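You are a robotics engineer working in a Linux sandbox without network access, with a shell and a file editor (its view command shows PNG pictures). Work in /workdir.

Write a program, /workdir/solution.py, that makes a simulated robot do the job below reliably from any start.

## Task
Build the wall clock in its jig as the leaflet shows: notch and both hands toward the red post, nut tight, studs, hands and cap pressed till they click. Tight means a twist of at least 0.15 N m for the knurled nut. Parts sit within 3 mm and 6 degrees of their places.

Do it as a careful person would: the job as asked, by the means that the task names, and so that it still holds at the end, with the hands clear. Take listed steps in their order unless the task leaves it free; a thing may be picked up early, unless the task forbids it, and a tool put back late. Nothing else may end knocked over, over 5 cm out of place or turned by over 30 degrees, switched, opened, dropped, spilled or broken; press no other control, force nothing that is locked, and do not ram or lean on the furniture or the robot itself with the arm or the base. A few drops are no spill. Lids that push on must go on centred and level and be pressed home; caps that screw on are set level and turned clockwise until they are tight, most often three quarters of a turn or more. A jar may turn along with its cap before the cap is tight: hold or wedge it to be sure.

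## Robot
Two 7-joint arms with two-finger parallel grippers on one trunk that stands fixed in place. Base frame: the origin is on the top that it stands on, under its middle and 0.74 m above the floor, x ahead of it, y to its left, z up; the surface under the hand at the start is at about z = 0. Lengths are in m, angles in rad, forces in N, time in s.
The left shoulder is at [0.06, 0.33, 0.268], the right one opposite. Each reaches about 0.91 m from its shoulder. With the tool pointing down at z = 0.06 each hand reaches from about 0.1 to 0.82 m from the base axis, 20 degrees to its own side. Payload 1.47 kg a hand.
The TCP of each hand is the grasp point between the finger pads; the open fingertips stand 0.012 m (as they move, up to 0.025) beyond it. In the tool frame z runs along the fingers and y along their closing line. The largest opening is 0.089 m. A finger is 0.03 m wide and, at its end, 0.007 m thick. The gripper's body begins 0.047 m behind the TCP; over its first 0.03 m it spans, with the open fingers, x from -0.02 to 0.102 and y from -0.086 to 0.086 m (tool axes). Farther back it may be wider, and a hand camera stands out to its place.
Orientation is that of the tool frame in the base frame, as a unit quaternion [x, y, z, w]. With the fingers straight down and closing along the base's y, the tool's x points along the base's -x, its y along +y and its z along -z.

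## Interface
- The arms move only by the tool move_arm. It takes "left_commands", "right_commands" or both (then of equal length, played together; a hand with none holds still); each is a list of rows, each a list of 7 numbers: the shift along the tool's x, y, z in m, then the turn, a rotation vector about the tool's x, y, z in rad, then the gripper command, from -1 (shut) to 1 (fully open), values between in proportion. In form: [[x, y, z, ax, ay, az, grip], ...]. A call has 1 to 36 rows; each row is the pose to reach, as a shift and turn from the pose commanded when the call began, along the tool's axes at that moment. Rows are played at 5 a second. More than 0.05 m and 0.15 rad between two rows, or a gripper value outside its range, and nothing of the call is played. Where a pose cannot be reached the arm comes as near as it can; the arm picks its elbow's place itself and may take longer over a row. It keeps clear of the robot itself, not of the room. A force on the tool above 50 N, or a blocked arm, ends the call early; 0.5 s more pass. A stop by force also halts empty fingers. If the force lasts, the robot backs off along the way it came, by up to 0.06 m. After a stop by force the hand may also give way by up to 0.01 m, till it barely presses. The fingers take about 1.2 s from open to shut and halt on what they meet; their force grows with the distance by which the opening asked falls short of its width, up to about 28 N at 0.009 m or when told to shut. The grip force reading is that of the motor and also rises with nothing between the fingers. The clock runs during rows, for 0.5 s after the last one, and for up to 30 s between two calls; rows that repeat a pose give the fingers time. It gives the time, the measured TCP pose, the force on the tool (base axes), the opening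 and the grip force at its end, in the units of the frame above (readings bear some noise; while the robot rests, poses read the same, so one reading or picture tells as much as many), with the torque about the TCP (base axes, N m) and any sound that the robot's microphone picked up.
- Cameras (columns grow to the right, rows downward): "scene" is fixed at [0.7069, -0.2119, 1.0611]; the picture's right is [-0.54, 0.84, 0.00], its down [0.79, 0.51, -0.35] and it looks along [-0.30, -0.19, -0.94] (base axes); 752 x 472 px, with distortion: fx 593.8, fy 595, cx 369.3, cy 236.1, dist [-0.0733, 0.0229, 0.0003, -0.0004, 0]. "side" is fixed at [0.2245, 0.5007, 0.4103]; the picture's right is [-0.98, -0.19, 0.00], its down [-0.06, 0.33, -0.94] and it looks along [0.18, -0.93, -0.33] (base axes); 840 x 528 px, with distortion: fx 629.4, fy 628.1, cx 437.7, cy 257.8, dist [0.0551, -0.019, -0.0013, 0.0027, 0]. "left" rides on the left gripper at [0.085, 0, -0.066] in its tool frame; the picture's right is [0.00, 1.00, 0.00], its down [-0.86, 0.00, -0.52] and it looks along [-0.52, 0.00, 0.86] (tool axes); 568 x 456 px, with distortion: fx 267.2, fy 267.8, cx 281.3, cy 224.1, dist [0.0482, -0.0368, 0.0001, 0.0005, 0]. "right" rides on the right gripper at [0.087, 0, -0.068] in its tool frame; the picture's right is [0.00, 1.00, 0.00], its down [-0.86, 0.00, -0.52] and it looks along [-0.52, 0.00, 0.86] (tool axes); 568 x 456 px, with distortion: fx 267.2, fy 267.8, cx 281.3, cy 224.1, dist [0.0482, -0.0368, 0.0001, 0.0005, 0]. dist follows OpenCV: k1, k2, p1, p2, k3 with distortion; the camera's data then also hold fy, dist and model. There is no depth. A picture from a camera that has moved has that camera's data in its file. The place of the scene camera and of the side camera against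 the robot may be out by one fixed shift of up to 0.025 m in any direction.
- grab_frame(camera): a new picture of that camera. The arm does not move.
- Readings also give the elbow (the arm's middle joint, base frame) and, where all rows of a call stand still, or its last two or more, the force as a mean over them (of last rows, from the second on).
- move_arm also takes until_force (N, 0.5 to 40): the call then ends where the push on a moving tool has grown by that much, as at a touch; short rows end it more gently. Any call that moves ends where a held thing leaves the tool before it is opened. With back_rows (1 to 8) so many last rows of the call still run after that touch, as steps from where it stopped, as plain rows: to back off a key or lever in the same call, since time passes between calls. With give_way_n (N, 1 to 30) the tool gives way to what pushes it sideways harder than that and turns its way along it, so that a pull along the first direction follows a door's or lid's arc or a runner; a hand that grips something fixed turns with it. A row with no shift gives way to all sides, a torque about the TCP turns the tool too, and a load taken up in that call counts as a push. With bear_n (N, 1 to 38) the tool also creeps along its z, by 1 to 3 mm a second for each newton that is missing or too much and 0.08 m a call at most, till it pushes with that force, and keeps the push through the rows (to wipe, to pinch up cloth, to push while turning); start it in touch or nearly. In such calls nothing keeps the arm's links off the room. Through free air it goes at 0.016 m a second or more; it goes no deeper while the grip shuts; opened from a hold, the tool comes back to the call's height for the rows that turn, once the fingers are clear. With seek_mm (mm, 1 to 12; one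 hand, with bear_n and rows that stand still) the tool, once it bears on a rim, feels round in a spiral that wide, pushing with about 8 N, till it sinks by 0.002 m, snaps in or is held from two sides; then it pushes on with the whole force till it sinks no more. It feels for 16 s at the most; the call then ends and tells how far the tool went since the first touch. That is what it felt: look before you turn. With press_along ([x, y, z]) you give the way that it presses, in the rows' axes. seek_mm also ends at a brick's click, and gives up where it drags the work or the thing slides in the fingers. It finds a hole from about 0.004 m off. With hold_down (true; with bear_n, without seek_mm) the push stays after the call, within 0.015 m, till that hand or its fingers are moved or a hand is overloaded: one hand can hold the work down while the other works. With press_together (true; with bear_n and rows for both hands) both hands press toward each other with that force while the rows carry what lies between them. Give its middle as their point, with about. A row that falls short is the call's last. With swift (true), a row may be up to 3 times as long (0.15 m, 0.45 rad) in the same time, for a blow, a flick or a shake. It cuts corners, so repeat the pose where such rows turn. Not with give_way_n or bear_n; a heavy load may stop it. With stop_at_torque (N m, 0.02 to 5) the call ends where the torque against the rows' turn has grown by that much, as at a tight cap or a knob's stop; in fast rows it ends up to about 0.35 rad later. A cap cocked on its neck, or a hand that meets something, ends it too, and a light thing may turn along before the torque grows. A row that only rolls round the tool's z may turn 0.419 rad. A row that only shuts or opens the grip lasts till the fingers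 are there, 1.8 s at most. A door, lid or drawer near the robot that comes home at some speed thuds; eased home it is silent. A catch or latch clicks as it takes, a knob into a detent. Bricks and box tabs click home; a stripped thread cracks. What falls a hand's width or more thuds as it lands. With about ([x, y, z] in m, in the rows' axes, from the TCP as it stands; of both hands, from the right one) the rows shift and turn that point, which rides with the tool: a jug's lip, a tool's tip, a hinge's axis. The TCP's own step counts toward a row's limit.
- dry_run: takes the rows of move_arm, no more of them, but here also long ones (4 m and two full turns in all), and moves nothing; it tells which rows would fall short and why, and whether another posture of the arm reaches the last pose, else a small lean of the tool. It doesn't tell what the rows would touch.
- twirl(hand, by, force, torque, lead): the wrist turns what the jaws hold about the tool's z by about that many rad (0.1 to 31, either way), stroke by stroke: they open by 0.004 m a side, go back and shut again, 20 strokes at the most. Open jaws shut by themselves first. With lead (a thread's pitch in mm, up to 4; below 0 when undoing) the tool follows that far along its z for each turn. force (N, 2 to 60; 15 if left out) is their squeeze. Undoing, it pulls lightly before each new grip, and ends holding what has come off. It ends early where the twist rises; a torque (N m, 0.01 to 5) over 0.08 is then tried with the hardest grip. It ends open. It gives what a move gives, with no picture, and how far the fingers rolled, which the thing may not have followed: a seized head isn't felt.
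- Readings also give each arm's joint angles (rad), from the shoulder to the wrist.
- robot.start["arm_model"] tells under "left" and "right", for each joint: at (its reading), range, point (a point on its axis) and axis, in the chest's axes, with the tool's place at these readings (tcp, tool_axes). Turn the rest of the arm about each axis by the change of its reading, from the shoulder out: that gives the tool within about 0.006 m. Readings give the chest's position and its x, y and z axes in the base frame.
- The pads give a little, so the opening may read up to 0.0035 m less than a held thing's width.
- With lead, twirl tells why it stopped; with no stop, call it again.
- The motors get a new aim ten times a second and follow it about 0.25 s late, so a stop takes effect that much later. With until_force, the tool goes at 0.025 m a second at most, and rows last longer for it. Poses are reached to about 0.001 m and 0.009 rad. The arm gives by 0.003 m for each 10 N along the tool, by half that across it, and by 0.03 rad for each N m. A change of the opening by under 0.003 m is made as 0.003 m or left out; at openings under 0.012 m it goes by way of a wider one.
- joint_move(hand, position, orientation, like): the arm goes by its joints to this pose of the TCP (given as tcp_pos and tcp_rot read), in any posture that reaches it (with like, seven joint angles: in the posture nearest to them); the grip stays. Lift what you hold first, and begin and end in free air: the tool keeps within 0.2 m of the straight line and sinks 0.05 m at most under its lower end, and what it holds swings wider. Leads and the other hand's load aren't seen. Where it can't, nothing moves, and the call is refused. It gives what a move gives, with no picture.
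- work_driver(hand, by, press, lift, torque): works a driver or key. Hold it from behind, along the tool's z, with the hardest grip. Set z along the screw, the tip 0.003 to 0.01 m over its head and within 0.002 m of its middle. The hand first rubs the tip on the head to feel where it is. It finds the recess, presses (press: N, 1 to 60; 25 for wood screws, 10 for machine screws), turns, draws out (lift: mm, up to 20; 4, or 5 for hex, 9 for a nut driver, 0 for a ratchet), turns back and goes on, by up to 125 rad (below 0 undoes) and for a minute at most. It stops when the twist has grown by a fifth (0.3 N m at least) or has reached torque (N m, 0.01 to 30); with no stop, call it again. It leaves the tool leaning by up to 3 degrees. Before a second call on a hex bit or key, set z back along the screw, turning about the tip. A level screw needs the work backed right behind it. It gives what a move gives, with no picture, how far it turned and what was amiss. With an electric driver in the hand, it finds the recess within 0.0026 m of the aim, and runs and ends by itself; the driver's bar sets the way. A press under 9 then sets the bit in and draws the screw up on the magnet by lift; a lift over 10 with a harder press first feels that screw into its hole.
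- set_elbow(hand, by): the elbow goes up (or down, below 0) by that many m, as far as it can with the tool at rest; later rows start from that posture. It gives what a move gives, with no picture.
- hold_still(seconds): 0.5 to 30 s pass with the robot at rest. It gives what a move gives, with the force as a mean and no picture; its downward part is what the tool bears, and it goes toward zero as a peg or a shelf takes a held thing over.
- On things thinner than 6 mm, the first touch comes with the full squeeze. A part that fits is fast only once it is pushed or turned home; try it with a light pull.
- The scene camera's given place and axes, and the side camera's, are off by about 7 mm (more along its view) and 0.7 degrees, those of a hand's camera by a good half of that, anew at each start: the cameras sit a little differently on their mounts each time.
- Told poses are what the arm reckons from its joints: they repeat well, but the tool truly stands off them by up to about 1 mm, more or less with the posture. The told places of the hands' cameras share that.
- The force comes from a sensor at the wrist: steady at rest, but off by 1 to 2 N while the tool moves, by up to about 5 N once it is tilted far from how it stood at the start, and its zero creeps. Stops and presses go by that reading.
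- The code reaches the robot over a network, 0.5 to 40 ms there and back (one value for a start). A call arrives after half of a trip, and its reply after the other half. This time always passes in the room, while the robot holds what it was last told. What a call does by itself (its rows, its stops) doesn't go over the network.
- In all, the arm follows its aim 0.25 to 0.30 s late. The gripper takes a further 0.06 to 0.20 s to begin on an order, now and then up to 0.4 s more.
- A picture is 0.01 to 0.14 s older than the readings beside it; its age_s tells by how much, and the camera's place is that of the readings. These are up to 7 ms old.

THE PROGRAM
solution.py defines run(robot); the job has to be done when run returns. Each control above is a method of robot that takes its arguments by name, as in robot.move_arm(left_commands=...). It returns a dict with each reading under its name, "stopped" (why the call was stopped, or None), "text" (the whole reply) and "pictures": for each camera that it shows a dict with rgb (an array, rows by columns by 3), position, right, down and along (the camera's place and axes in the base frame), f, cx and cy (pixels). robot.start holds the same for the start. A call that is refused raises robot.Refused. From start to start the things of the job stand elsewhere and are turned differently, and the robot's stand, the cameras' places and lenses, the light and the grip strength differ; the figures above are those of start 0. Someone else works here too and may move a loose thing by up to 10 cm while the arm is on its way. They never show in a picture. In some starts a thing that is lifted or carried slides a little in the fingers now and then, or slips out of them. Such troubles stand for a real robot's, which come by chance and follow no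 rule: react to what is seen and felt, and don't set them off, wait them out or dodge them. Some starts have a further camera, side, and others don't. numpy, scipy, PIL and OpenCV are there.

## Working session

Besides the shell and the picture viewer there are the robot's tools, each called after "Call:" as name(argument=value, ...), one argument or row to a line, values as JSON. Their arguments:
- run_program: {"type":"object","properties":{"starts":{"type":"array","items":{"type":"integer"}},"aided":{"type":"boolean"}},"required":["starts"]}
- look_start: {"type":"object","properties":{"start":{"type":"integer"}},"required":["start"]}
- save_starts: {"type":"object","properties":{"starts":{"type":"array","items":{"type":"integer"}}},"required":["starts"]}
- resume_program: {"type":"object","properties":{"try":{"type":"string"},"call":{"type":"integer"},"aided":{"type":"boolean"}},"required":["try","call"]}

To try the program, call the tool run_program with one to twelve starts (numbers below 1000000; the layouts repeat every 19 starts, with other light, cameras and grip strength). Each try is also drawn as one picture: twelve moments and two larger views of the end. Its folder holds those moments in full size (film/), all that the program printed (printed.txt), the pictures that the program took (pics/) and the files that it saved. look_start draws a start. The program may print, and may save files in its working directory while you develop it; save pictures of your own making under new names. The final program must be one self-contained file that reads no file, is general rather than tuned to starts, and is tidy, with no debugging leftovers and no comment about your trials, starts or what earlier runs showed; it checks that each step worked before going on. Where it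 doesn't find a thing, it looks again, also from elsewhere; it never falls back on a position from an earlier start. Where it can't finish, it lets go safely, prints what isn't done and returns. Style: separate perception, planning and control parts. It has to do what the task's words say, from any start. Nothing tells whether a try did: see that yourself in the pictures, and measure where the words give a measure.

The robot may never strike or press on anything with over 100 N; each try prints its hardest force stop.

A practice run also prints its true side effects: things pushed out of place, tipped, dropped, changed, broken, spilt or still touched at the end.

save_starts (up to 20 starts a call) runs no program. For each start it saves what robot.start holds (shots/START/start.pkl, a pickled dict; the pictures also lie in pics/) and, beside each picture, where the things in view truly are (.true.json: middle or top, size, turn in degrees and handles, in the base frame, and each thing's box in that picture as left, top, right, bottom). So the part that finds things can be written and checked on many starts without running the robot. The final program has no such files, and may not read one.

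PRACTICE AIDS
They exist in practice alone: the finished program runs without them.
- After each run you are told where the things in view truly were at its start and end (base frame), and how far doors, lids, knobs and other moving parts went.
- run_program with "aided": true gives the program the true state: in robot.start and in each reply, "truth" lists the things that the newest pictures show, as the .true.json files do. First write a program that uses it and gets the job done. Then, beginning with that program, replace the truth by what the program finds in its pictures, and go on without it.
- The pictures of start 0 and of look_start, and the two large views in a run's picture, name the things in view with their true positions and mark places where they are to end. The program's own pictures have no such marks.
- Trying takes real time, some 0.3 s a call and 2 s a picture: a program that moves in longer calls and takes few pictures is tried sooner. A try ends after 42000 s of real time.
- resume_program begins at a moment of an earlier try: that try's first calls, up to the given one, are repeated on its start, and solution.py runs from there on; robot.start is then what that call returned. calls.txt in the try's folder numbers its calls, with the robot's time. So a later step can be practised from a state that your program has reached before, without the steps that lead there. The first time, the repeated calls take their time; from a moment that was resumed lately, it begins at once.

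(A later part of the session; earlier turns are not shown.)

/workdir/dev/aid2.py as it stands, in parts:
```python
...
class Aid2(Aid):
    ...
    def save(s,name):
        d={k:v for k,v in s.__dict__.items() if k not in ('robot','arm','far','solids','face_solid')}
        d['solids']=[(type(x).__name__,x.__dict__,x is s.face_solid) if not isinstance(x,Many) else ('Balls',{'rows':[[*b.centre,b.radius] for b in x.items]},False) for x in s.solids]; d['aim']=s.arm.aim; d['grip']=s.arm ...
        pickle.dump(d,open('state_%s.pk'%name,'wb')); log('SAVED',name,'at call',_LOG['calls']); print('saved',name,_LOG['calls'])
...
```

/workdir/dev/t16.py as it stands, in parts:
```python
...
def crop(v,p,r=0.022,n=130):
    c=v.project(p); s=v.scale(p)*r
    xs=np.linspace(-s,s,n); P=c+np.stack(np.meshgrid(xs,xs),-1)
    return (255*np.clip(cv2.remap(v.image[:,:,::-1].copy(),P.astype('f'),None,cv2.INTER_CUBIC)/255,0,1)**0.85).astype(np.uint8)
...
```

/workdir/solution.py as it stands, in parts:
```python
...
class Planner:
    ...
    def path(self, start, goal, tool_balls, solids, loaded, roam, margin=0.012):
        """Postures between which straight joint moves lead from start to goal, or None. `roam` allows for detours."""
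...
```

View /workdir/view/sheet_371.png

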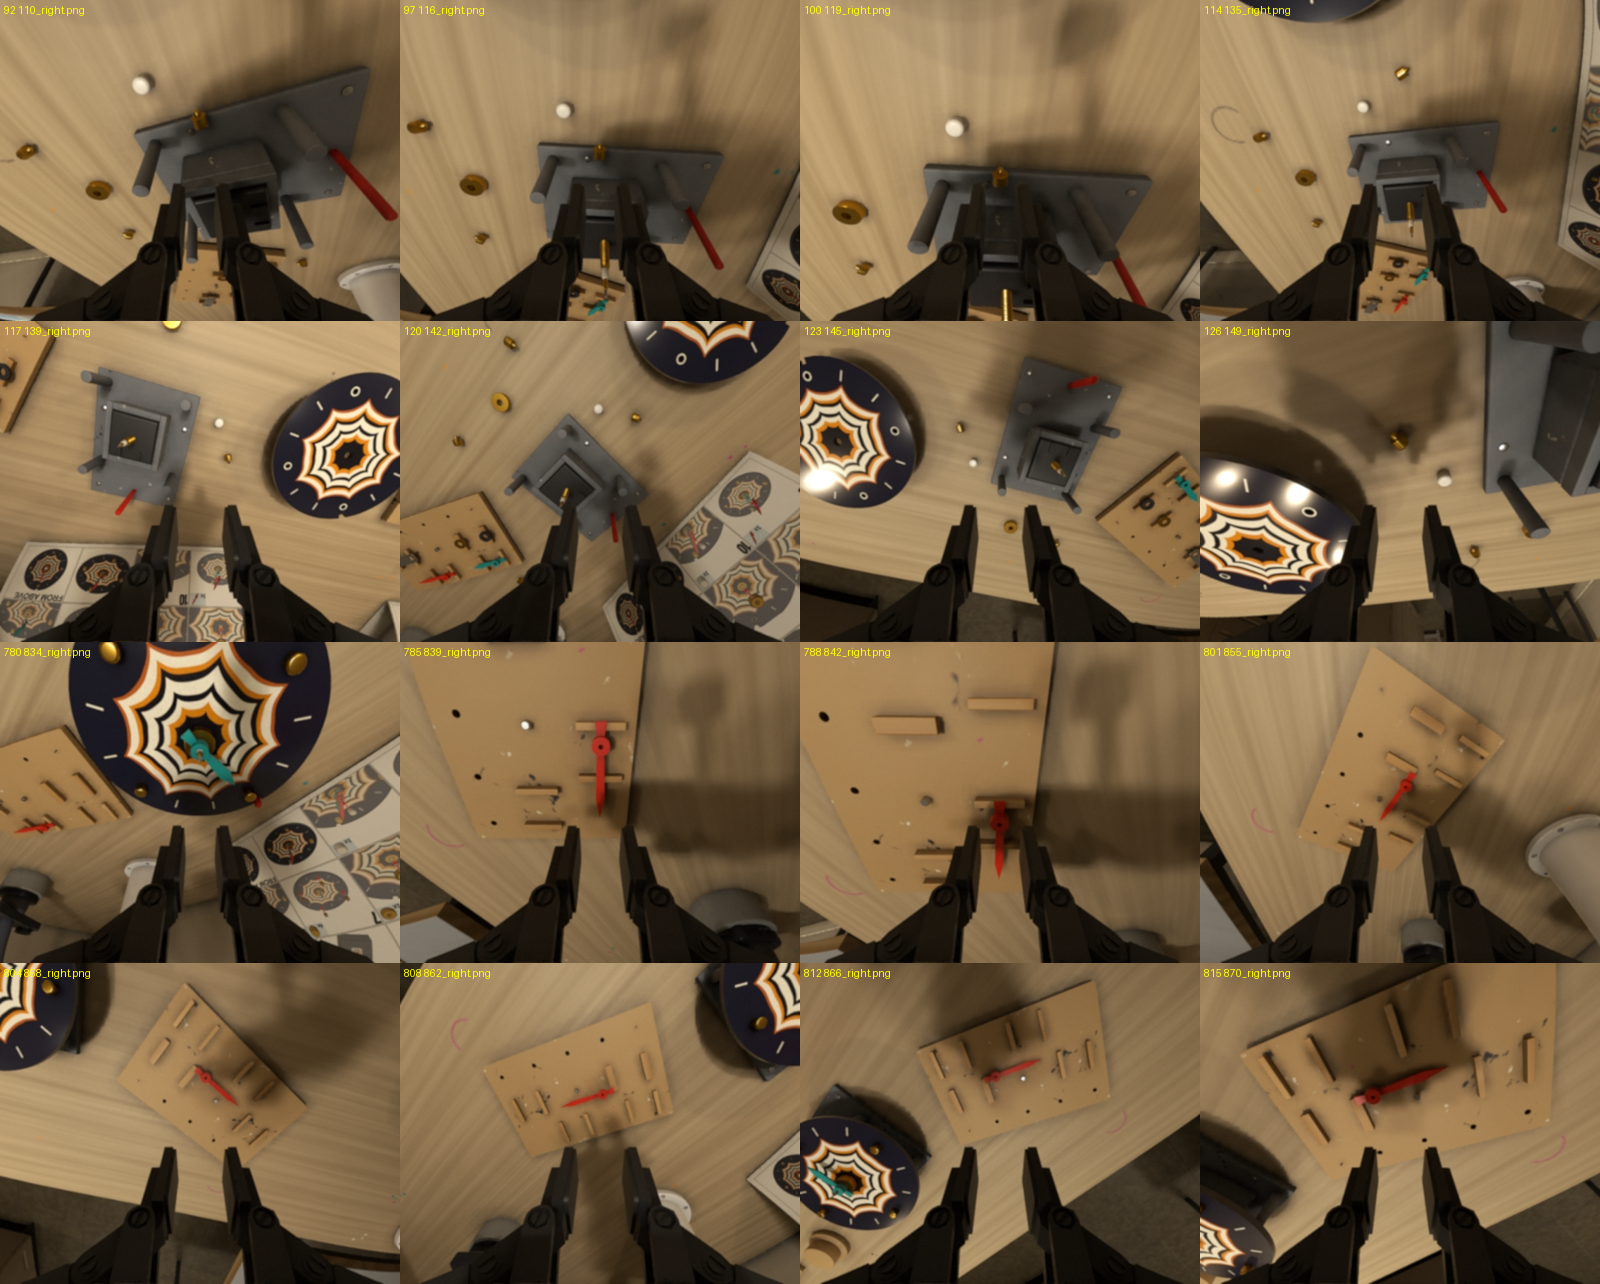

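```bash
cd /workdir && python3 - <<'E'
import glob,os
from PIL import Image, ImageDraw
run='093_start374'
ps=[p for p in sorted(glob.glob(f'runs/{run}/pics/*.png'),key=lambda p:int(os.path.basename(p).split('_')[0])) if not os.path.basename(p).startswith('000_')]
print(len(ps))
ps=ps[10:]
h=(len(ps)+1)//2
for k,chunk in enumerate((ps[:h],ps[h:])):
    W,H,C=200,160,10
    S=Image.new('RGB',(C*W,(len(chunk)+C-1)//C*H))
    for i,p in enumerate(chunk):
        im=Image.open(p).convert('RGB').crop((84,40,484,360)).resize((W,H)); ImageDraw.Draw(im).text((3,3),os.path.basename(p).split('_')[0],fill=(255,255,0)); S.paste(im,(i%C*W,i//C*H))
    S.save(f'view/all374_{k}.png')
E
cmp solution.py dev/final_9.py && echo same
```

```text
131
same
```

View /workdir/view/all374_0.png

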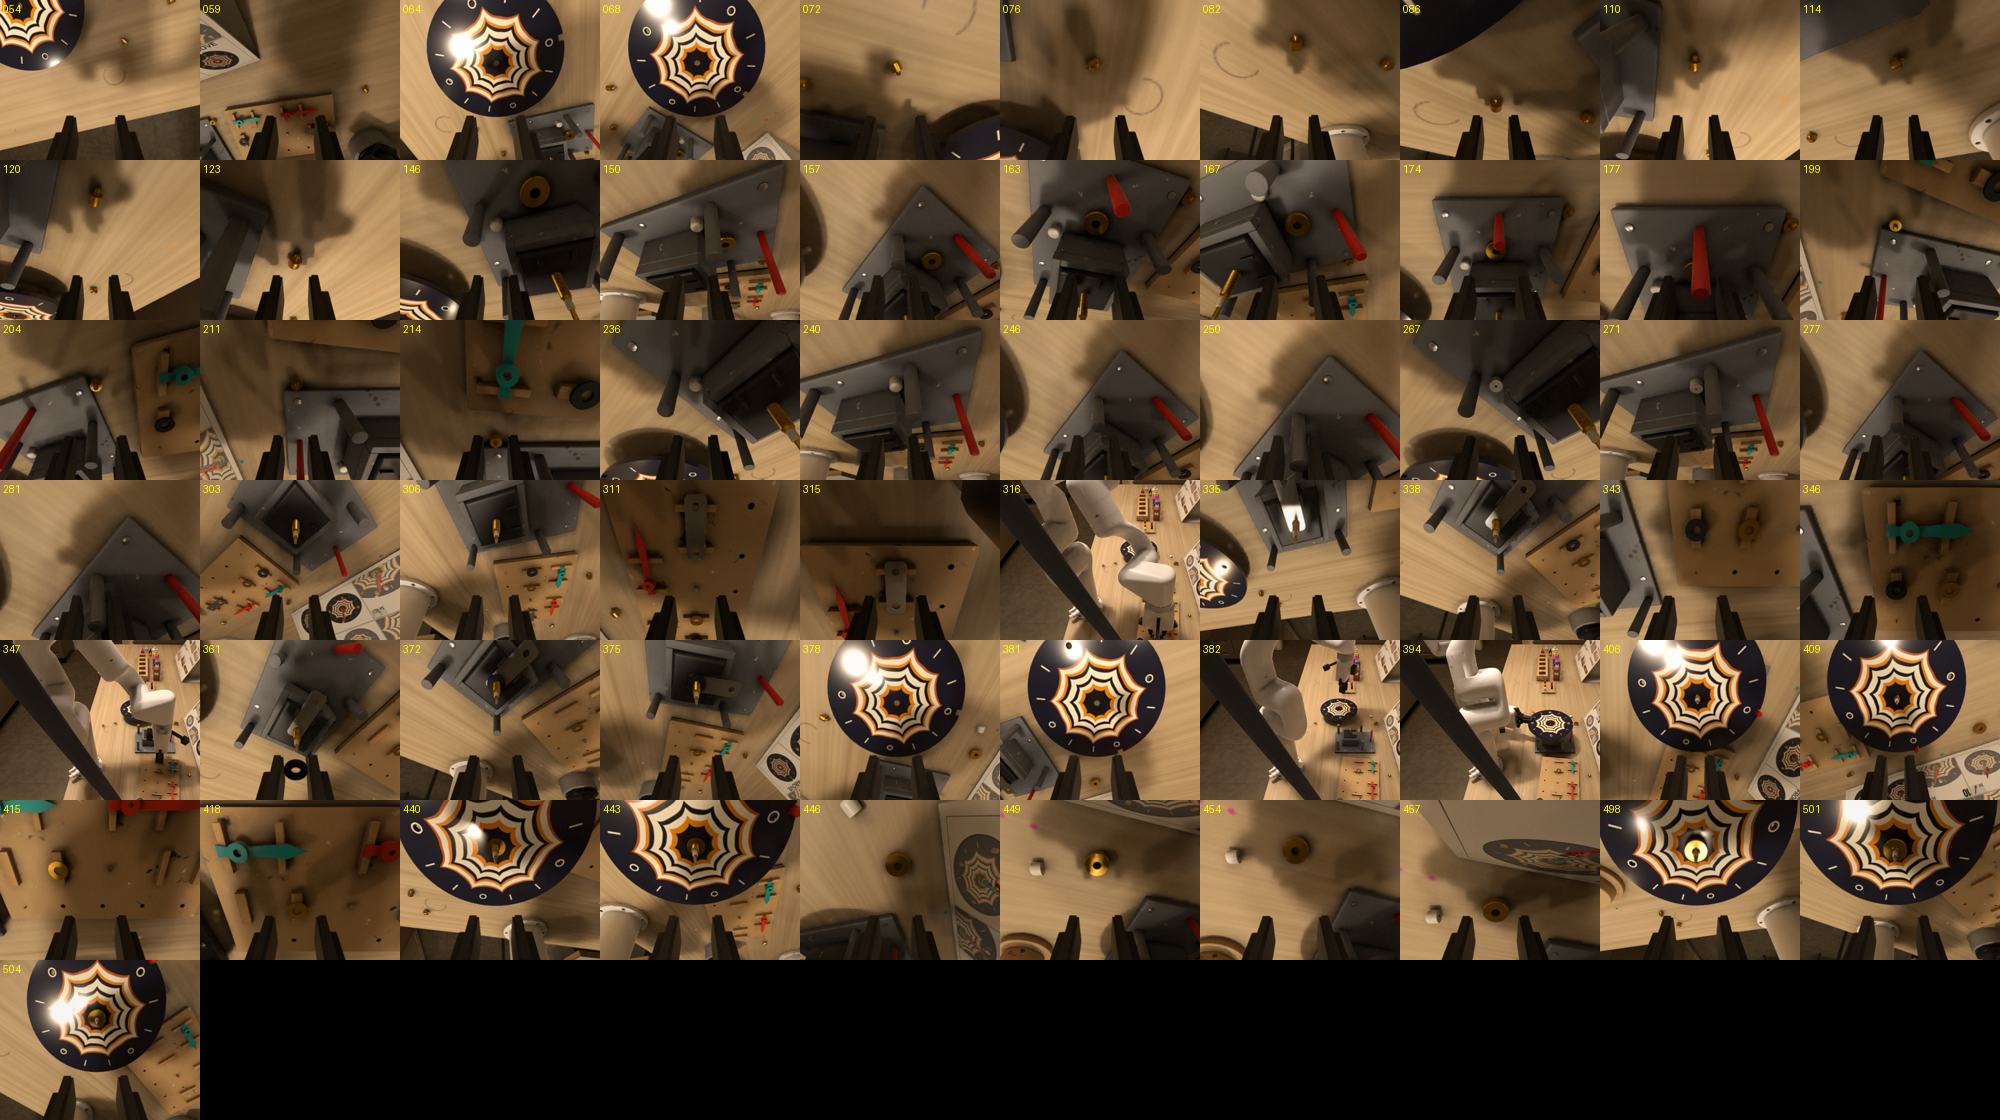

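View /workdir/view/all374_1.png

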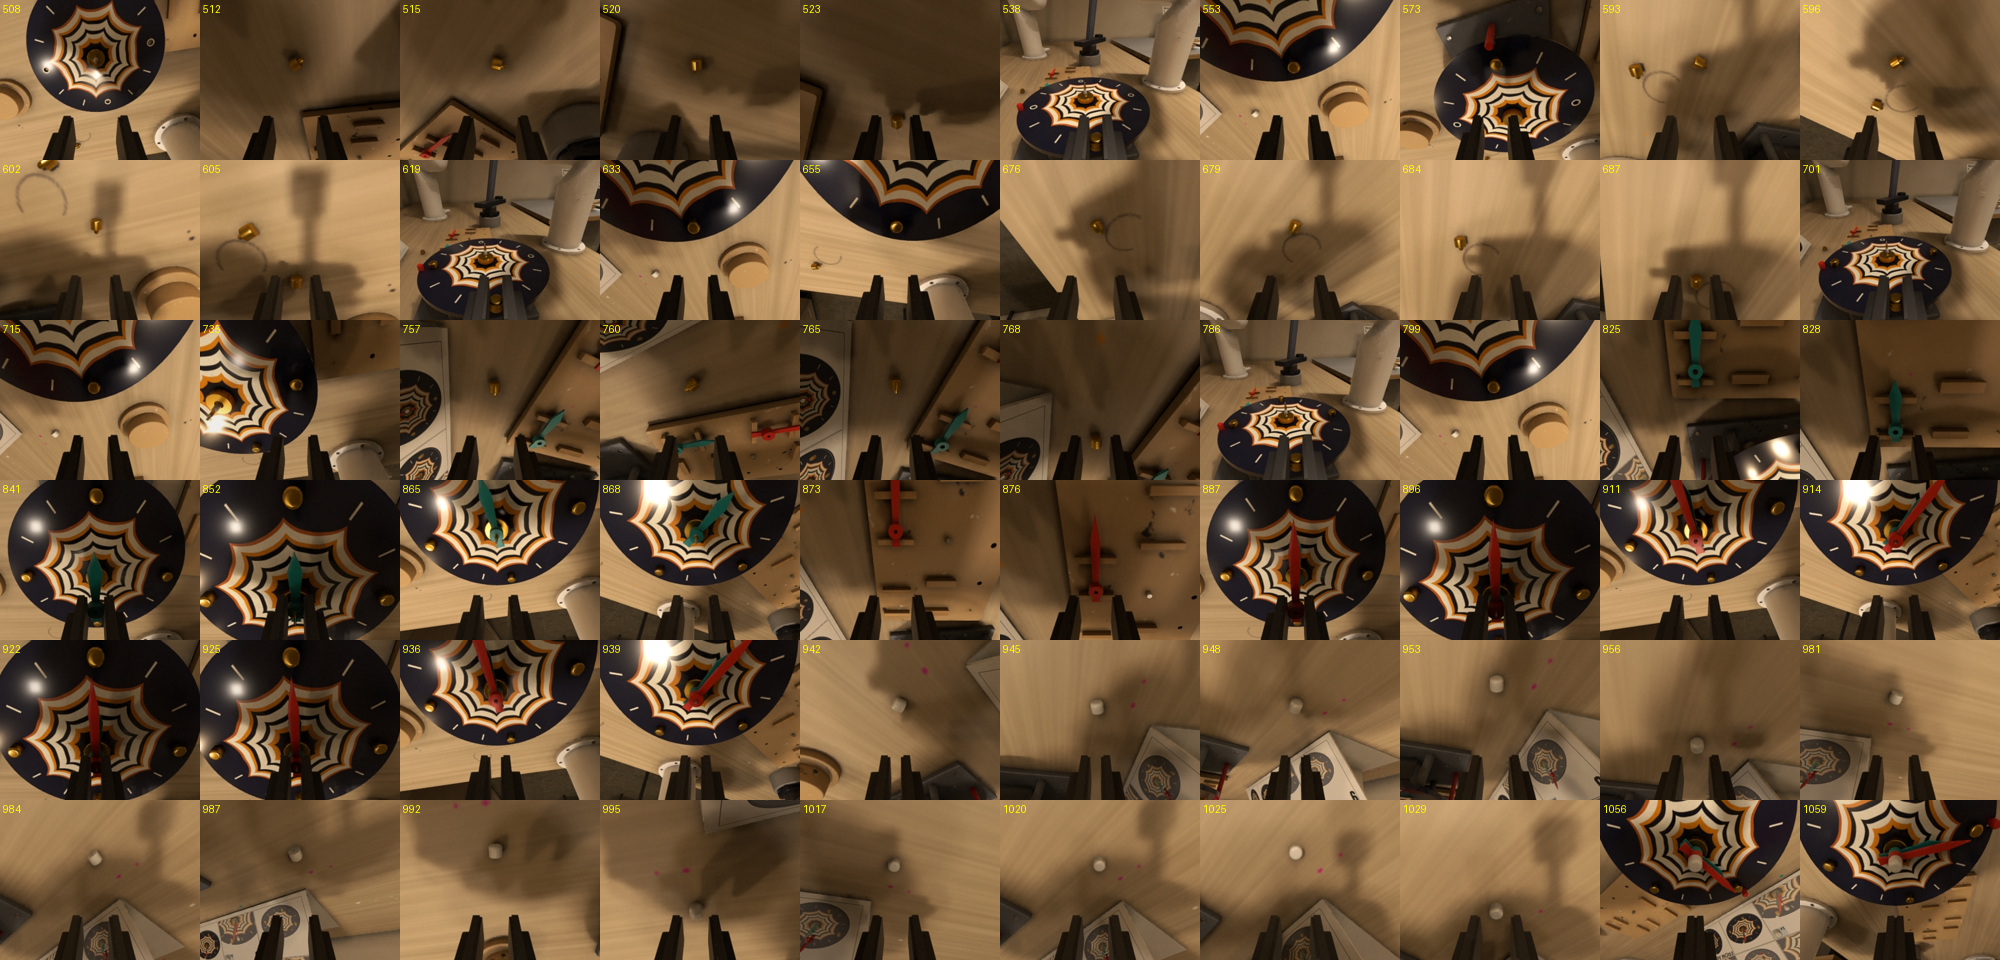

